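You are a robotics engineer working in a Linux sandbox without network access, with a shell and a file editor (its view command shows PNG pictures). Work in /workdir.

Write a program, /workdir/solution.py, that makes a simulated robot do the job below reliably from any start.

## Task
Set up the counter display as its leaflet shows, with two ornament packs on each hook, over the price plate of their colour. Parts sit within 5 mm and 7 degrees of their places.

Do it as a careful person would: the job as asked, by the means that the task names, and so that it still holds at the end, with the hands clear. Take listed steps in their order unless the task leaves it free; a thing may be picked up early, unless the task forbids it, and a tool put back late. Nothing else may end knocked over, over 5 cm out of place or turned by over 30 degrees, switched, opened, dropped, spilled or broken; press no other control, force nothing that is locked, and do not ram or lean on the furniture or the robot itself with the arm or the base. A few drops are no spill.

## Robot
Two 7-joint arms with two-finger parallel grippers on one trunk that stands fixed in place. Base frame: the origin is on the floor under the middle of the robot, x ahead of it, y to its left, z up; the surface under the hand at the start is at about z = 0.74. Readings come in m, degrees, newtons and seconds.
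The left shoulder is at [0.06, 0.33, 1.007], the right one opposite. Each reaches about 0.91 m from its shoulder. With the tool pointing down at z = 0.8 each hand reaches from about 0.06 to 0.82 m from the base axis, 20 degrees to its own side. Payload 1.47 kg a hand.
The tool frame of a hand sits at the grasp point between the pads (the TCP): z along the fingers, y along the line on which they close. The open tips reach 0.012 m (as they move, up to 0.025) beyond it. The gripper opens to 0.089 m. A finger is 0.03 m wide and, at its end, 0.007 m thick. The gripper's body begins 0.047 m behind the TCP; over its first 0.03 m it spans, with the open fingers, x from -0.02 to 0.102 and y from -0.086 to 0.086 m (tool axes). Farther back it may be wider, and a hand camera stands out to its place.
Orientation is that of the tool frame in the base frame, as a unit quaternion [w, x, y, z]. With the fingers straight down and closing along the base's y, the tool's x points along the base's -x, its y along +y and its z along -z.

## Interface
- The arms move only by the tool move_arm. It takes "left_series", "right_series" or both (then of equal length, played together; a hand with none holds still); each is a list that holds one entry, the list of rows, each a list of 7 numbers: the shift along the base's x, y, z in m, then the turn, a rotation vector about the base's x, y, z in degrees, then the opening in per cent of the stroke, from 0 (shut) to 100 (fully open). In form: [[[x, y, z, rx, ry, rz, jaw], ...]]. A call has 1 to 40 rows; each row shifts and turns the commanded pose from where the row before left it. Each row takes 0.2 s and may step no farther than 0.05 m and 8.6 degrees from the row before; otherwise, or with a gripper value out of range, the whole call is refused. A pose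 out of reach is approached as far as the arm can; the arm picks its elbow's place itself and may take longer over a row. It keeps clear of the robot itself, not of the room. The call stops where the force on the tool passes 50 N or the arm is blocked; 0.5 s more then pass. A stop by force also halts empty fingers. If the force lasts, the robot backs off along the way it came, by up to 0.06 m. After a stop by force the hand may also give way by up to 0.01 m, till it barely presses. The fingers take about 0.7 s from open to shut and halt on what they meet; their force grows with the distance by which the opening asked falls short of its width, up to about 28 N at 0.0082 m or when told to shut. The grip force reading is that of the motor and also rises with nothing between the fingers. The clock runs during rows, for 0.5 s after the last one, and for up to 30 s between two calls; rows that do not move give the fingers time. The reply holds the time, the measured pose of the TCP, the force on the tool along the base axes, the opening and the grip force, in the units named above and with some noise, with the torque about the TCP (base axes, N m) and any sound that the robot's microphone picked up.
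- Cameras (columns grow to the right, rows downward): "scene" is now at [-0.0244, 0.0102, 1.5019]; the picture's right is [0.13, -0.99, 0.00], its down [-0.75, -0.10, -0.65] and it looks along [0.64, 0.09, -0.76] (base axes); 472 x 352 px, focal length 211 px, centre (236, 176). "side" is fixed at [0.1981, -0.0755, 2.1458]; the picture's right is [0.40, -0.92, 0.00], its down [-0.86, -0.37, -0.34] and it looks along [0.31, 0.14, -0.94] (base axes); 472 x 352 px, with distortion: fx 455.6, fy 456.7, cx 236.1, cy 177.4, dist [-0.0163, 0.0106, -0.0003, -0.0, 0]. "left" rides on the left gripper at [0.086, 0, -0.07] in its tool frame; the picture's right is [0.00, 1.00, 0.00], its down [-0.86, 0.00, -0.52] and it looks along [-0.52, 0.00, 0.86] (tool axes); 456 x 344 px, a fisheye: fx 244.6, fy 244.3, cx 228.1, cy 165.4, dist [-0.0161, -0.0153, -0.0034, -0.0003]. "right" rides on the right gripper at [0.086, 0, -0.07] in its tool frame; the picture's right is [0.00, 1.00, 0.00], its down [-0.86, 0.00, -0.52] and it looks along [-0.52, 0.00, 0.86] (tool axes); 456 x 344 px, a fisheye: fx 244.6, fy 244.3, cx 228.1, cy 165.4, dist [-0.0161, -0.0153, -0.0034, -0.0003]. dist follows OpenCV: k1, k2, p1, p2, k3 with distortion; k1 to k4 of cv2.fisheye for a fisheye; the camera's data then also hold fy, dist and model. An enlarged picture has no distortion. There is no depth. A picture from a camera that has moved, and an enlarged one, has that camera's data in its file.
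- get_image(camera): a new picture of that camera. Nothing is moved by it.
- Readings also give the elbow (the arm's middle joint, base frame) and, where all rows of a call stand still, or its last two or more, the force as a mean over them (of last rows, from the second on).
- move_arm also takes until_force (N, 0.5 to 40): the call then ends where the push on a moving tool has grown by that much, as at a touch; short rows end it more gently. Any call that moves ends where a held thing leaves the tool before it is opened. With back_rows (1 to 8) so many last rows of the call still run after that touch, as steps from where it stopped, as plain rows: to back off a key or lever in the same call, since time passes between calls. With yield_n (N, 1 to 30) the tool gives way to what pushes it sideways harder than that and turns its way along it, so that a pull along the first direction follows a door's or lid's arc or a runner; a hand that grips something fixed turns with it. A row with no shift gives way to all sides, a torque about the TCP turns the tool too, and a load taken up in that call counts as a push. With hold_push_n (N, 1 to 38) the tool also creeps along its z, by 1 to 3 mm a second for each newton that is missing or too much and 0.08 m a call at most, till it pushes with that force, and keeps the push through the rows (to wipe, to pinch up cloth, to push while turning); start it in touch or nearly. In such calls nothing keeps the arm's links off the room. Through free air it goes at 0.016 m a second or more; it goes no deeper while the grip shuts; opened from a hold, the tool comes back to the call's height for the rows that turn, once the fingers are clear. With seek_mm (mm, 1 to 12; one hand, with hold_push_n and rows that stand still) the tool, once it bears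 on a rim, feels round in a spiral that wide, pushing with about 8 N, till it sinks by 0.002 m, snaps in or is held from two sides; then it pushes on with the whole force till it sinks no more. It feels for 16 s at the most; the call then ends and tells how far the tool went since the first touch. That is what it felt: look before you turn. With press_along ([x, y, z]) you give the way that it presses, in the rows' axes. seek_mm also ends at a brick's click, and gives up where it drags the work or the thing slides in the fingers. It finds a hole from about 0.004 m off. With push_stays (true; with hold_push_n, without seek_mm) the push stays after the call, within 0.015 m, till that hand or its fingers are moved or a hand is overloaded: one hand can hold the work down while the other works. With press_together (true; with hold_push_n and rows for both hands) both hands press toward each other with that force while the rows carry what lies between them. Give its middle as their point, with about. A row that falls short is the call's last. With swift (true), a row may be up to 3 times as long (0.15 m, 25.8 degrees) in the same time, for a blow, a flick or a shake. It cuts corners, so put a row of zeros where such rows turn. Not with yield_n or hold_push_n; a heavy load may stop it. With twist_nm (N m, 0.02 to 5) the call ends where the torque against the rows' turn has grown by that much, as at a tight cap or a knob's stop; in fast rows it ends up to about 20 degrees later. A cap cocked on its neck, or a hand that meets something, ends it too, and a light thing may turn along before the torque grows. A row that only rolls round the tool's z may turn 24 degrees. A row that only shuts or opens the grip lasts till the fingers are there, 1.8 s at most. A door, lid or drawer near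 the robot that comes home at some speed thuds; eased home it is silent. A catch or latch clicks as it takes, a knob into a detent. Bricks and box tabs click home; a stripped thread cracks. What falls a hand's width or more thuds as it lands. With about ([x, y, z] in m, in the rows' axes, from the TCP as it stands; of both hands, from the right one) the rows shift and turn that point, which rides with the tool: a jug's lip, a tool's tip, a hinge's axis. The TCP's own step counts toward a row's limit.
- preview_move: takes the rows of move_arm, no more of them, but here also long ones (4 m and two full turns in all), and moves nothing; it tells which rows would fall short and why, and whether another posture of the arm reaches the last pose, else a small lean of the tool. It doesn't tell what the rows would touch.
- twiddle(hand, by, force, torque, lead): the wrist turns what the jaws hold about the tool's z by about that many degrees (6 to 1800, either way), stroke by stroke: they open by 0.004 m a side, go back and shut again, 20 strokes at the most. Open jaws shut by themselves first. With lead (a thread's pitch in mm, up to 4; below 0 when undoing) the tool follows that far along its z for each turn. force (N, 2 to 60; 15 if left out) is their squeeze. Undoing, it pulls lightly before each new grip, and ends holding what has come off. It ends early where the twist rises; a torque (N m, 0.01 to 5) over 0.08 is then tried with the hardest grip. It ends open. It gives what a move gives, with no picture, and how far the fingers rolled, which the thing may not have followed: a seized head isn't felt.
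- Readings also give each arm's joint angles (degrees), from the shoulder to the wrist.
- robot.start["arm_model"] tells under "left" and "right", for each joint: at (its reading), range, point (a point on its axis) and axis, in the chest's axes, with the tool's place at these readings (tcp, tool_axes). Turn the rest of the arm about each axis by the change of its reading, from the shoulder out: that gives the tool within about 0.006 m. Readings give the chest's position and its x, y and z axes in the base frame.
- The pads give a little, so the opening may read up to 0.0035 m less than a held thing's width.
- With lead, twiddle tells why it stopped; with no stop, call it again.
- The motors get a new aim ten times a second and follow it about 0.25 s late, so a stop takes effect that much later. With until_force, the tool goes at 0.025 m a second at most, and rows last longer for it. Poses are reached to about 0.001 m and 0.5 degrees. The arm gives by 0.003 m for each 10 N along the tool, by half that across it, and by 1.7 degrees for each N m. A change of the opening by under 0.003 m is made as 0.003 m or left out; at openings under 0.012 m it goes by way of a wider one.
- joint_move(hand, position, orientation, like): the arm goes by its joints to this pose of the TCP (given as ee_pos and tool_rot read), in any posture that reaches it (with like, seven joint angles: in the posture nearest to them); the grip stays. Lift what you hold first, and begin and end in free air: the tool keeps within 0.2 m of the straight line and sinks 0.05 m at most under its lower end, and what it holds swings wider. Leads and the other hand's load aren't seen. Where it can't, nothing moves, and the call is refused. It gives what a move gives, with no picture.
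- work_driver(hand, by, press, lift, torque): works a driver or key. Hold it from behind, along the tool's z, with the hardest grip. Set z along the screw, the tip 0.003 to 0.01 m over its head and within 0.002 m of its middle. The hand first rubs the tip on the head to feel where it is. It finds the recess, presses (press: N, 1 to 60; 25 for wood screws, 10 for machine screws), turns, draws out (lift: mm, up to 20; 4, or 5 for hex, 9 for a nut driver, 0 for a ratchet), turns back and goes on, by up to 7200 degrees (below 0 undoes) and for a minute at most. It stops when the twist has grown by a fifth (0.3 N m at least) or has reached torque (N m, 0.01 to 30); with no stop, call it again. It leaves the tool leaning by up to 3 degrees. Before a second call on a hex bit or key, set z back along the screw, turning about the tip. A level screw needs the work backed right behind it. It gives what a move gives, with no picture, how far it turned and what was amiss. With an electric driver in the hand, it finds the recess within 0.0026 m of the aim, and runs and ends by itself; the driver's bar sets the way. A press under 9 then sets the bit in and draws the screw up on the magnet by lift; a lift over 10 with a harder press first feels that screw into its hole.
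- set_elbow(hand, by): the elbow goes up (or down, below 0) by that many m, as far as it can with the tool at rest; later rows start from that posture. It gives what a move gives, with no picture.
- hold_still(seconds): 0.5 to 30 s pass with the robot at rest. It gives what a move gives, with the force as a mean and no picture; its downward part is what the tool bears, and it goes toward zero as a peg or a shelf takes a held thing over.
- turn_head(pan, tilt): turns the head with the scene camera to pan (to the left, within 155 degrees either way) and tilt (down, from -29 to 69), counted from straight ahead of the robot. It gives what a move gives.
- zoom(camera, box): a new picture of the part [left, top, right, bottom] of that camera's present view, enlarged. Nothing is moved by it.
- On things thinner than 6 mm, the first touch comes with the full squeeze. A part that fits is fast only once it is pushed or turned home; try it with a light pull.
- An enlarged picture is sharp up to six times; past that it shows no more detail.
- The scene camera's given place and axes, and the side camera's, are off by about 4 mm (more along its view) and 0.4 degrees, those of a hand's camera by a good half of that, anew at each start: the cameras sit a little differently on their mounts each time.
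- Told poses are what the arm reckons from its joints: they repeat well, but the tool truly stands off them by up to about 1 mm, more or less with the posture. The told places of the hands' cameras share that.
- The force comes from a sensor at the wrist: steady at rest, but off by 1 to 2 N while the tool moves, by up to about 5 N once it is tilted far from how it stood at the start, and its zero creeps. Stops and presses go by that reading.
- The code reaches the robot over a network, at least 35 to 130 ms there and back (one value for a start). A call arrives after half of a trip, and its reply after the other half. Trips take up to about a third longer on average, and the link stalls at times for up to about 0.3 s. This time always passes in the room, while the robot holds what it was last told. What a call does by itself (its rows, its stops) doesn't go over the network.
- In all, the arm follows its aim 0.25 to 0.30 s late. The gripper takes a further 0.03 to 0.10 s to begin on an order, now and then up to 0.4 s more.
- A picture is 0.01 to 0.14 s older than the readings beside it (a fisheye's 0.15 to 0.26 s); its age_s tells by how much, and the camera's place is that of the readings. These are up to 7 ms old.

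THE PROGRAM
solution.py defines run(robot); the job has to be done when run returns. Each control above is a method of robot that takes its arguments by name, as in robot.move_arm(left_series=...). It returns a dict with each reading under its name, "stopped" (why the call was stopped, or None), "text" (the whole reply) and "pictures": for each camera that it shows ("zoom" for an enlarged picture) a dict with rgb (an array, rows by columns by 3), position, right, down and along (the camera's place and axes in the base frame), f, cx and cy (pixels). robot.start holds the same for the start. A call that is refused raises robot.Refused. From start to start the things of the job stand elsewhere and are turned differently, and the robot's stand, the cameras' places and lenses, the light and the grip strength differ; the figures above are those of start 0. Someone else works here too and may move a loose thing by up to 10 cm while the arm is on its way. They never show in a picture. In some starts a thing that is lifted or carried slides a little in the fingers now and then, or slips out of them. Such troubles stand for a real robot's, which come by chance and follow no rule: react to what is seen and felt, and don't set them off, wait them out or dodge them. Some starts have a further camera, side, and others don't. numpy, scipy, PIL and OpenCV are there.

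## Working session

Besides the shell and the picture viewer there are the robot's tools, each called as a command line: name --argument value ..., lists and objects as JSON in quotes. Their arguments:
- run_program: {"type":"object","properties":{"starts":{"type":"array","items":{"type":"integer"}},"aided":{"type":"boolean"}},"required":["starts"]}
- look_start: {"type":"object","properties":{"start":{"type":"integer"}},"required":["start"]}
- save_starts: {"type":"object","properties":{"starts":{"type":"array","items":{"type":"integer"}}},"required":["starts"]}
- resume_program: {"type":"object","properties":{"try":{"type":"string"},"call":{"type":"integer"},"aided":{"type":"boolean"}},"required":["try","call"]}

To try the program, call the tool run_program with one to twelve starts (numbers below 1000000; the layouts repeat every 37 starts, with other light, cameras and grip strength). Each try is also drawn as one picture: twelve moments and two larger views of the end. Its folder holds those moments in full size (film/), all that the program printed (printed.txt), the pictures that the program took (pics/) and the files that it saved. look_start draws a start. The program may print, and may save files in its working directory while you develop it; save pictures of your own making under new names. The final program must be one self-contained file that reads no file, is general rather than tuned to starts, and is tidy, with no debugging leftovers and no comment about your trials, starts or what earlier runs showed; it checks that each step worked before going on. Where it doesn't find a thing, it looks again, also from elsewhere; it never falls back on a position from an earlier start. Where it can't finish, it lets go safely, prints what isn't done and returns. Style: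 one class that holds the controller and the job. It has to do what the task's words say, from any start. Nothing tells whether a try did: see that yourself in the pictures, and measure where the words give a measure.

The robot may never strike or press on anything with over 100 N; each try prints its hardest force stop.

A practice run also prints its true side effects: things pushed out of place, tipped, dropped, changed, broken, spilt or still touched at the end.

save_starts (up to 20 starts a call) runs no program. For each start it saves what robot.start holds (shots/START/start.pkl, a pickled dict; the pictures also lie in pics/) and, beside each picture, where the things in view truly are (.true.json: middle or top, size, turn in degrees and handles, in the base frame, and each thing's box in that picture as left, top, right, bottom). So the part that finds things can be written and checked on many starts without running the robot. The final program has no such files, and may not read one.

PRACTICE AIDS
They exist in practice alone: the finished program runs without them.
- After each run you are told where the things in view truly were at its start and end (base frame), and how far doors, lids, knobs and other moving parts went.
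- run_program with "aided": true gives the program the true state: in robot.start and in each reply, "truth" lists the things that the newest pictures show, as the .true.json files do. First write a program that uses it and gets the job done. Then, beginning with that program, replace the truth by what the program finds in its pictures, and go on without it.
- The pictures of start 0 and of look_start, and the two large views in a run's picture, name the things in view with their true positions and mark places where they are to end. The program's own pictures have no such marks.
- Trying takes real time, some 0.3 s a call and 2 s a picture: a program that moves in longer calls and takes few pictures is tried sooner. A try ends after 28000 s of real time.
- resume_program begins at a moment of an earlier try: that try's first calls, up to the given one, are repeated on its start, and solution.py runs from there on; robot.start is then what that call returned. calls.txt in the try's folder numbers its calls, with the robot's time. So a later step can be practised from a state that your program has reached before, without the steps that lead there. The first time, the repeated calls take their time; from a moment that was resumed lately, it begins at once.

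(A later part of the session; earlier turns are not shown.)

View /workdir/v/a.png

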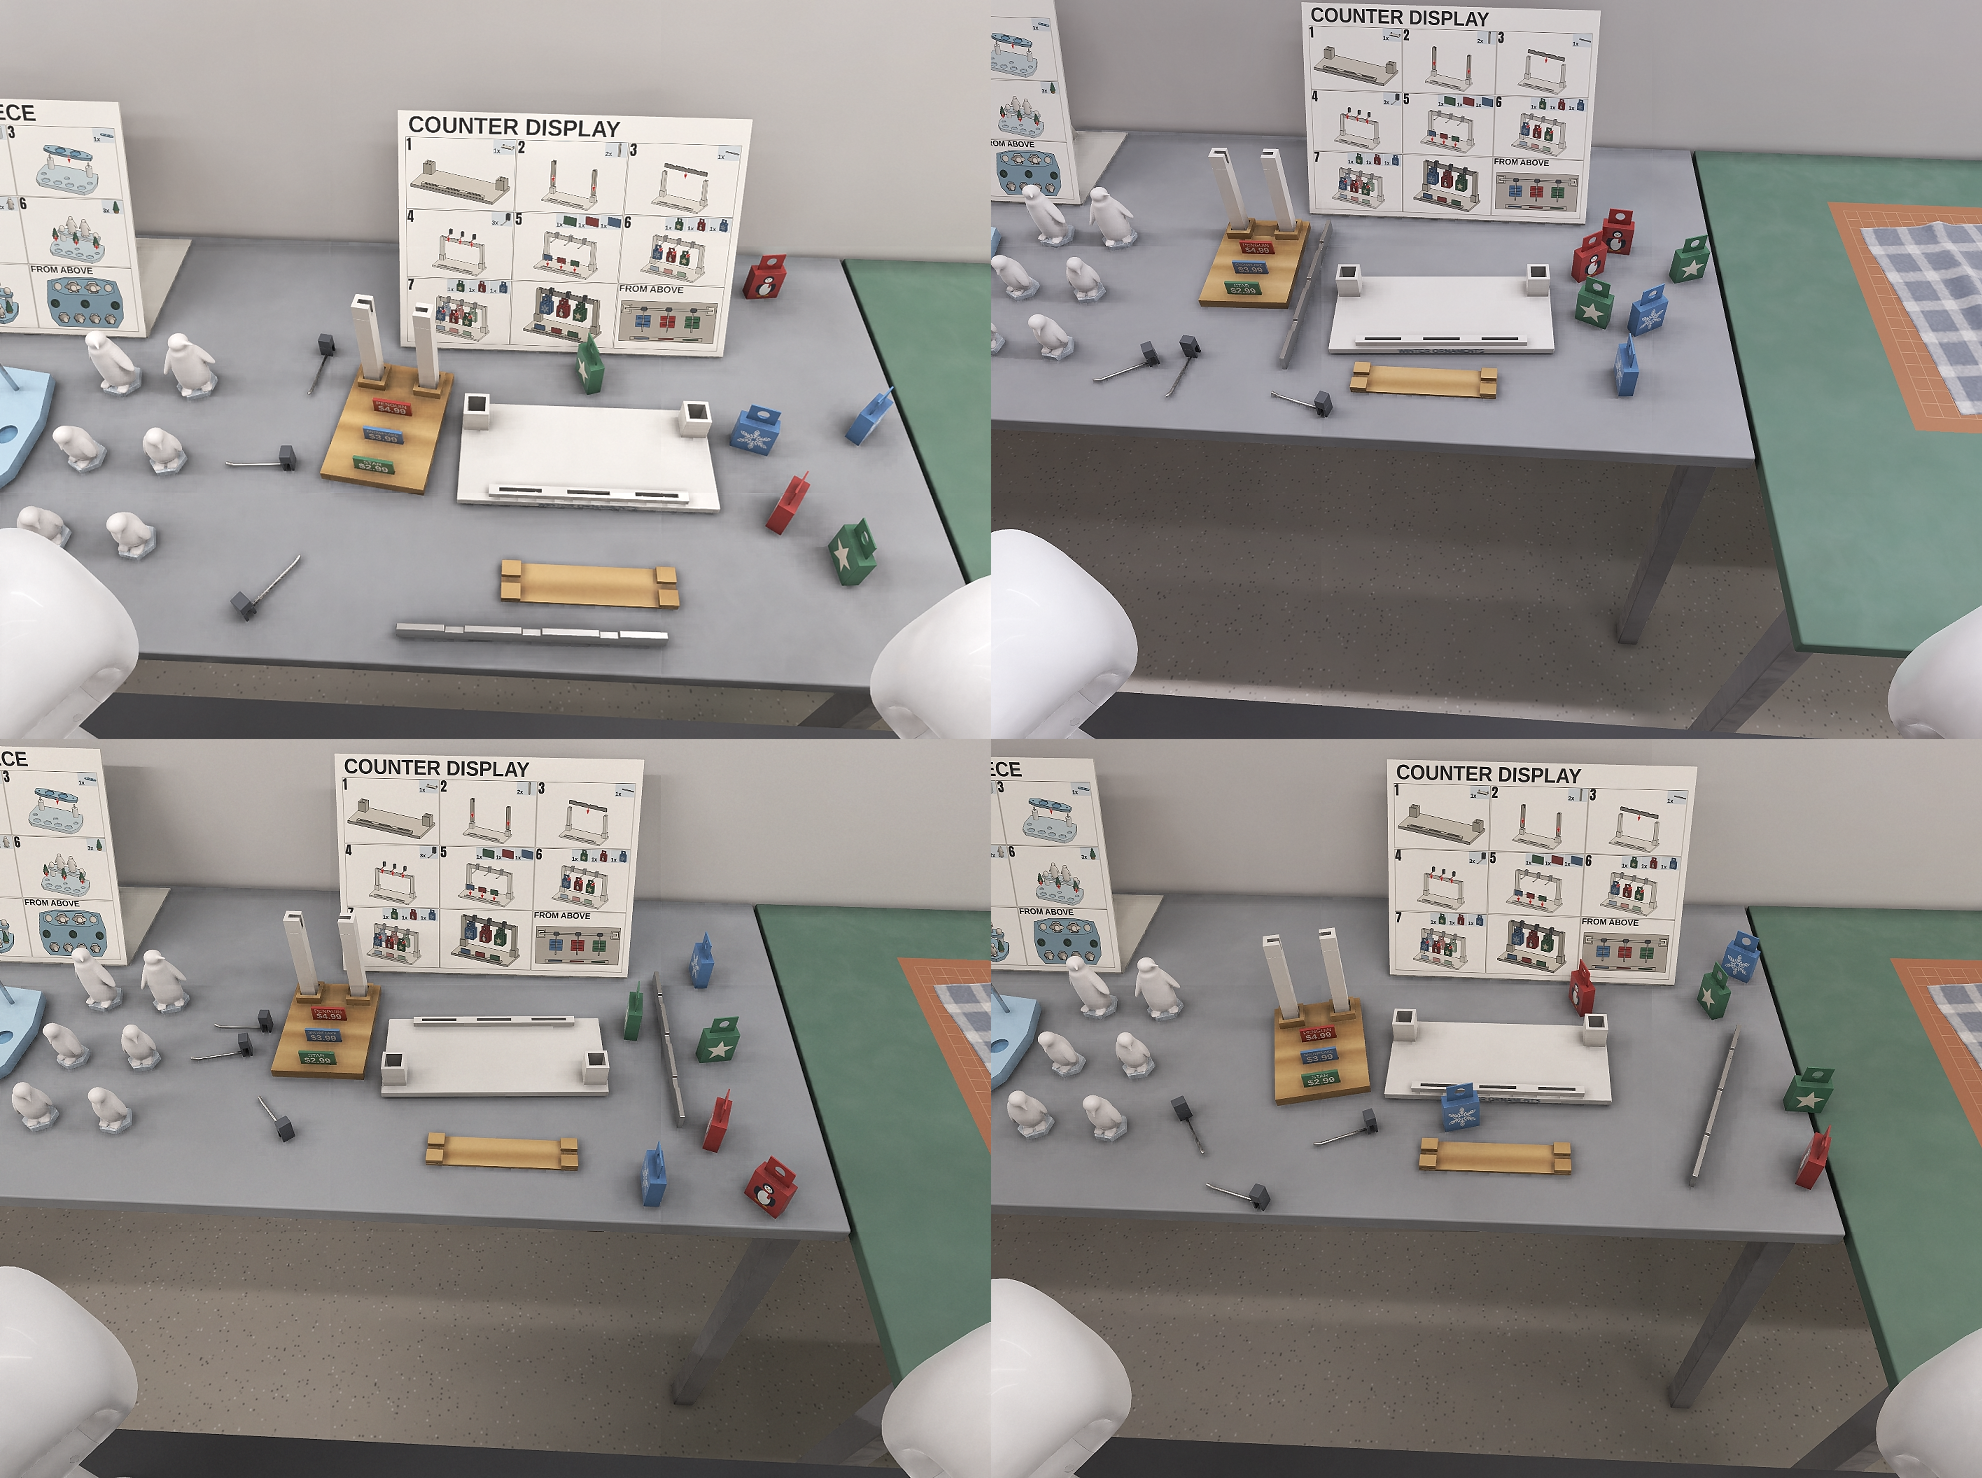

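View /workdir/v/b.png

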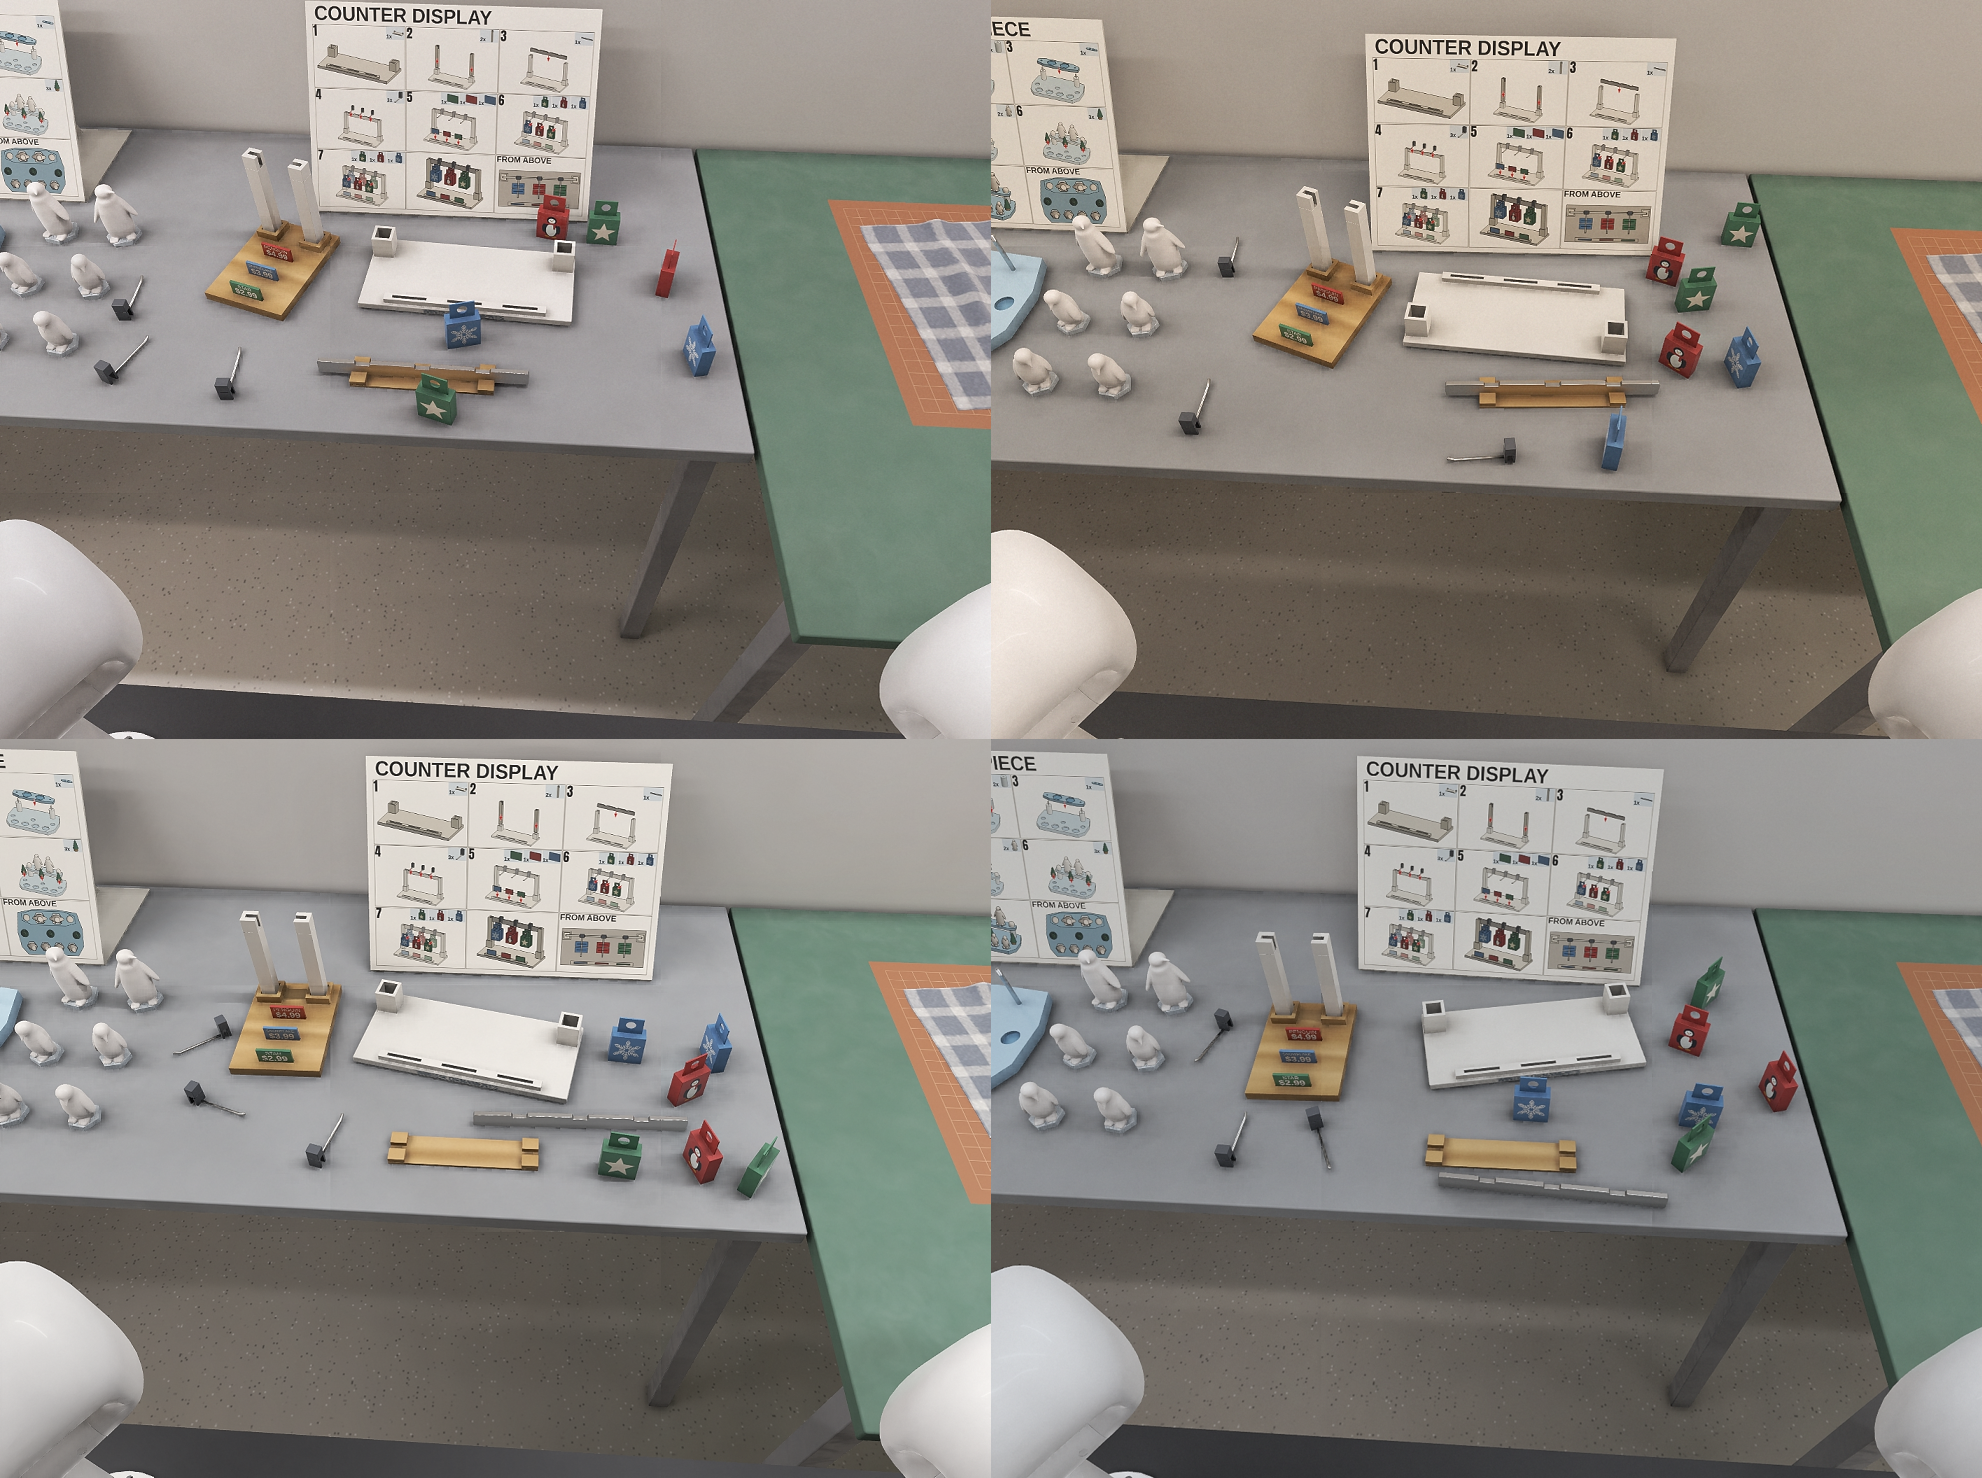

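```bash
cd /workdir; python3 - <<'E'
import pickle,numpy as np,cv2
from scipy.optimize import least_squares
np.set_printoptions(suppress=True,precision=2,linewidth=150)
def ray(p,u): return p['along']+p['right']*(u[0]-p['cx'])/p['f']+p['down']*(u[1]-p['cy'])/p['f']
def onz(p,u,z): d=ray(p,u); return (p['position']+d*(z-p['position'][2])/d[2])*1000
def prj(p,X): d=X/1000-p['position']; return np.c_[p['cx']+p['f']*(d@p['right'])/(d@p['along']),p['cy']+p['f']*(d@p['down'])/(d@p['along'])]
for s,off,c,wall in((10,(0,0),[(398,110),(752,119),(723,357),(401,347)],[(300,243),(840,260)]),(21,(0,739),[(335,754),(644,759),(628,977),(345,969)],[(250,894),(752,904)]),(19,(991,0),[(1366,34),(1676,39),(1661,256),(1373,250)],[(1250,163),(1745,174)]),(23,(0,739),[(366,756),(673,764),(653,980),(371,970)],[(200,893),(728,908)])):
    p=pickle.load(open(f'surv/{s}.pkl','rb')); c=(np.array(c)-off)/.7
    def f(v):
        x,y,a,W,H,l=v; a=np.radians(a); l=np.radians(l); ex=np.array([np.cos(a),np.sin(a),0]); ey=np.array([-np.sin(a),np.cos(a),0]); up=ey*np.sin(l)+[0,0,np.cos(l)]
        o=np.array([x,y,740]); return (prj(p,np.array([o-ex*W/2+up*H,o+ex*W/2+up*H,o+ex*W/2,o-ex*W/2]))-c).ravel()
    r=least_squares(f,[700,0,-90,400,300,25]); print(s,r.x,abs(r.fun).max(),[onz(p,(np.array(w)-off)/.7,.74)[:2] for w in wall])
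# colours relative to the table
import json
for s in (0,1,10,14,19,23,31):
    p=pickle.load(open(f'surv/{s}.pkl','rb')); im=cv2.GaussianBlur(p['rgb'].astype('f'),(0,0),1)+4
    T=json.load(open(f'shots/{s}/pics/000_scene.true.json'))['things']
    g=np.array([[x,y,740.] for x in range(450,760,10) for y in range(-300,450,10)]); u=prj(p,g).astype(int); t=np.median(im[u[:,1],u[:,0]],0); L=np.log(im/t)
    out=[]
    for th in T:
        X=np.array(th['centre'])*1000
        if 'pack' in th['name']: X[2]=788
        if 'hook' in th['name']: a=np.radians(th['yaw']); X=X+[-34*np.sin(a),34*np.cos(a),8]
        if 'base' in th['name']: X[2]=752
        if 'plate' in th['name']: X[2]=750
        u=prj(p,X[None])[0].astype(int); v=np.median(L[u[1]-2:u[1]+3,u[0]-2:u[0]+3].reshape(-1,3),0)
        out.append('%s %.1f %.1f %.1f'%(th['name'][:5],v[1],v[0]-v[1],v[2]-v[1]))
    print(s,t,sorted(out))
E
```

```text
10 [589.03 -56.82 -89.45 417.1  299.05  30.95] 0.44216887829878715 [array([775.32, 327.23]), array([ 780.28, -462.41])]
21 [809.55  53.67 -89.23 424.85 303.48  29.78] 0.7404653359590156 [array([984.48, 458.19]), array([ 998.93, -376.29])]
19 [771.44  -6.05 -88.51 421.77 299.24  33.39] 1.4024352311893153 [array([963.09, 437.17]), array([ 975.29, -375.22])]
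23 [806.01  14.62 -89.86 422.05 301.19  30.52] 0.27733782907034765 [array([979.62, 541.71]), array([ 986.19, -335.58])]
0 [154.26 149.53 145.89] ['bar h -0.2 -0.0 0.0', 'bar h -0.5 -0.0 0.0', 'bar h -0.5 -0.0 0.0', 'displ 0.4 0.0 -0.0', 'notch -0.2 0.1 -0.1', 'pengu -1.0 0.8 -0.0', 'pengu -1.2 0.9 -0.1', 'price -0.5 0.1 -0.1', 'price -0.5 0.1 -0.2', 'price -0.7 0.3 -0.2', 'slott 0.1 0.0 -0.1', 'slott 0.2 0.0 -0.0', 'snowf -0.4 -0.3 0.3', 'snowf -0.5 -0.3 0.3', 'star  -0.6 -0.4 -0.2', 'star  -0.7 -0.4 -0.3']
1 [165.21 160.73 161.26] ['bar h -0.6 -0.0 0.0', 'bar h -0.9 -0.0 0.0', 'bar h -0.9 -0.0 0.0', 'displ 0.3 0.0 -0.0', 'notch -0.4 0.2 -0.3', 'pengu -1.1 0.8 -0.1', 'pengu -1.1 0.9 -0.0', 'price -0.3 0.2 -0.3', 'price -0.4 0.2 -0.3', 'price -0.5 0.3 -0.4', 'slott 0.0 0.0 -0.1', 'slott 0.1 0.0 -0.1', 'snowf -0.4 -0.3 0.3', 'snowf -0.6 -0.3 0.3', 'star  -0.7 -0.4 -0.2', 'star  -0.8 -0.4 -0.2']
10 [171.58 168.3  169.99] ['bar h -0.1 -0.0 0.0', 'bar h -0.2 -0.0 0.0', 'bar h -0.3 -0.0 0.0', 'displ 0.4 -0.0 -0.0', 'notch 0.2 0.0 -0.0', 'pengu -0.1 0.1 0.0', 'pengu -1.2 0.9 -0.1', 'price -0.4 -0.0 -0.2', 'price -0.5 0.0 -0.0', 'price -0.5 0.3 -0.2', 'slott 0.2 0.0 -0.0', 'slott 0.2 0.0 -0.0', 'snowf -0.0 -0.2 0.1', 'snowf -0.6 -0.3 0.3', 'star  -0.2 0.0 -0.0', 'star  -0.6 -0.4 -0.2']
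14 [165.25 163.14 169.49] ['bar h -0.4 -0.0 0.0', 'bar h -0.4 -0.0 0.1', 'bar h -0.4 -0.0 0.1', 'displ 0.3 0.0 -0.0', 'notch -0.5 0.0 -0.0', 'pengu -1.2 0.9 -0.0', 'pengu -1.6 1.0 -0.0', 'price -0.6 0.0 -0.2', 'price -0.8 0.1 -0.0', 'price -1.0 0.4 -0.4', 'slott -0.1 0.0 -0.1', 'slott -0.1 0.0 -0.1', 'snowf -0.4 -0.3 0.3', 'snowf -0.5 -0.3 0.3', 'star  -0.7 -0.4 -0.2', 'star  -0.8 -0.4 -0.2']
19 [159.61 150.33 141.97] ['bar h -0.4 -0.0 0.0', 'bar h -0.4 -0.0 0.0', 'bar h -0.5 -0.0 0.0', 'displ 0.4 -0.0 -0.0', 'notch -0.1 0.1 -0.1', 'pengu -0.1 0.1 -0.0', 'pengu -0.4 0.3 -0.0', 'price -0.3 -0.0 -0.1', 'price -0.4 0.0 -0.0', 'price -0.6 0.3 -0.1', 'slott 0.1 0.0 -0.0', 'slott 0.1 0.0 -0.1', 'snowf -0.1 -0.3 0.2', 'snowf -0.3 -0.2 0.2', 'star  -0.0 -0.0 0.0', 'star  -0.2 -0.1 -0.1']
23 [169.49 168.11 168.13] ['bar h -0.4 -0.0 0.1', 'bar h -0.5 -0.0 0.1', 'bar h -0.6 -0.0 0.0', 'displ 0.3 0.0 -0.0', 'notch -0.4 -0.0 -0.0', 'pengu -1.4 0.9 -0.1', 'pengu -1.5 0.9 -0.1', 'price -0.4 0.2 -0.3', 'price -0.4 0.2 -0.3', 'price -0.5 0.3 -0.4', 'slott -0.1 0.0 -0.1', 'slott -0.1 0.1 -0.1', 'snowf -0.6 -0.3 0.3', 'snowf -0.7 -0.3 0.3', 'star  -0.5 -0.3 -0.2', 'star  -1.0 -0.4 -0.2']
31 [143.78 140.29 139.94] ['bar h -0.4 -0.0 0.0', 'bar h -0.4 -0.0 0.1', 'bar h -0.4 -0.0 0.1', 'displ 0.4 0.0 -0.0', 'notch 0.0 0.0 -0.0', 'pengu -1.0 0.7 -0.0', 'pengu -1.1 0.9 -0.1', 'price -0.3 -0.1 -0.1', 'price -0.4 0.0 -0.0', 'price -0.6 0.3 -0.1', 'slott 0.1 0.0 -0.1', 'slott 0.1 0.0 -0.1', 'snowf -0.6 -0.4 0.3', 'snowf -0.7 -0.4 0.3', 'star  -0.5 -0.4 -0.2', 'star  -0.7 -0.4 -0.2']
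```

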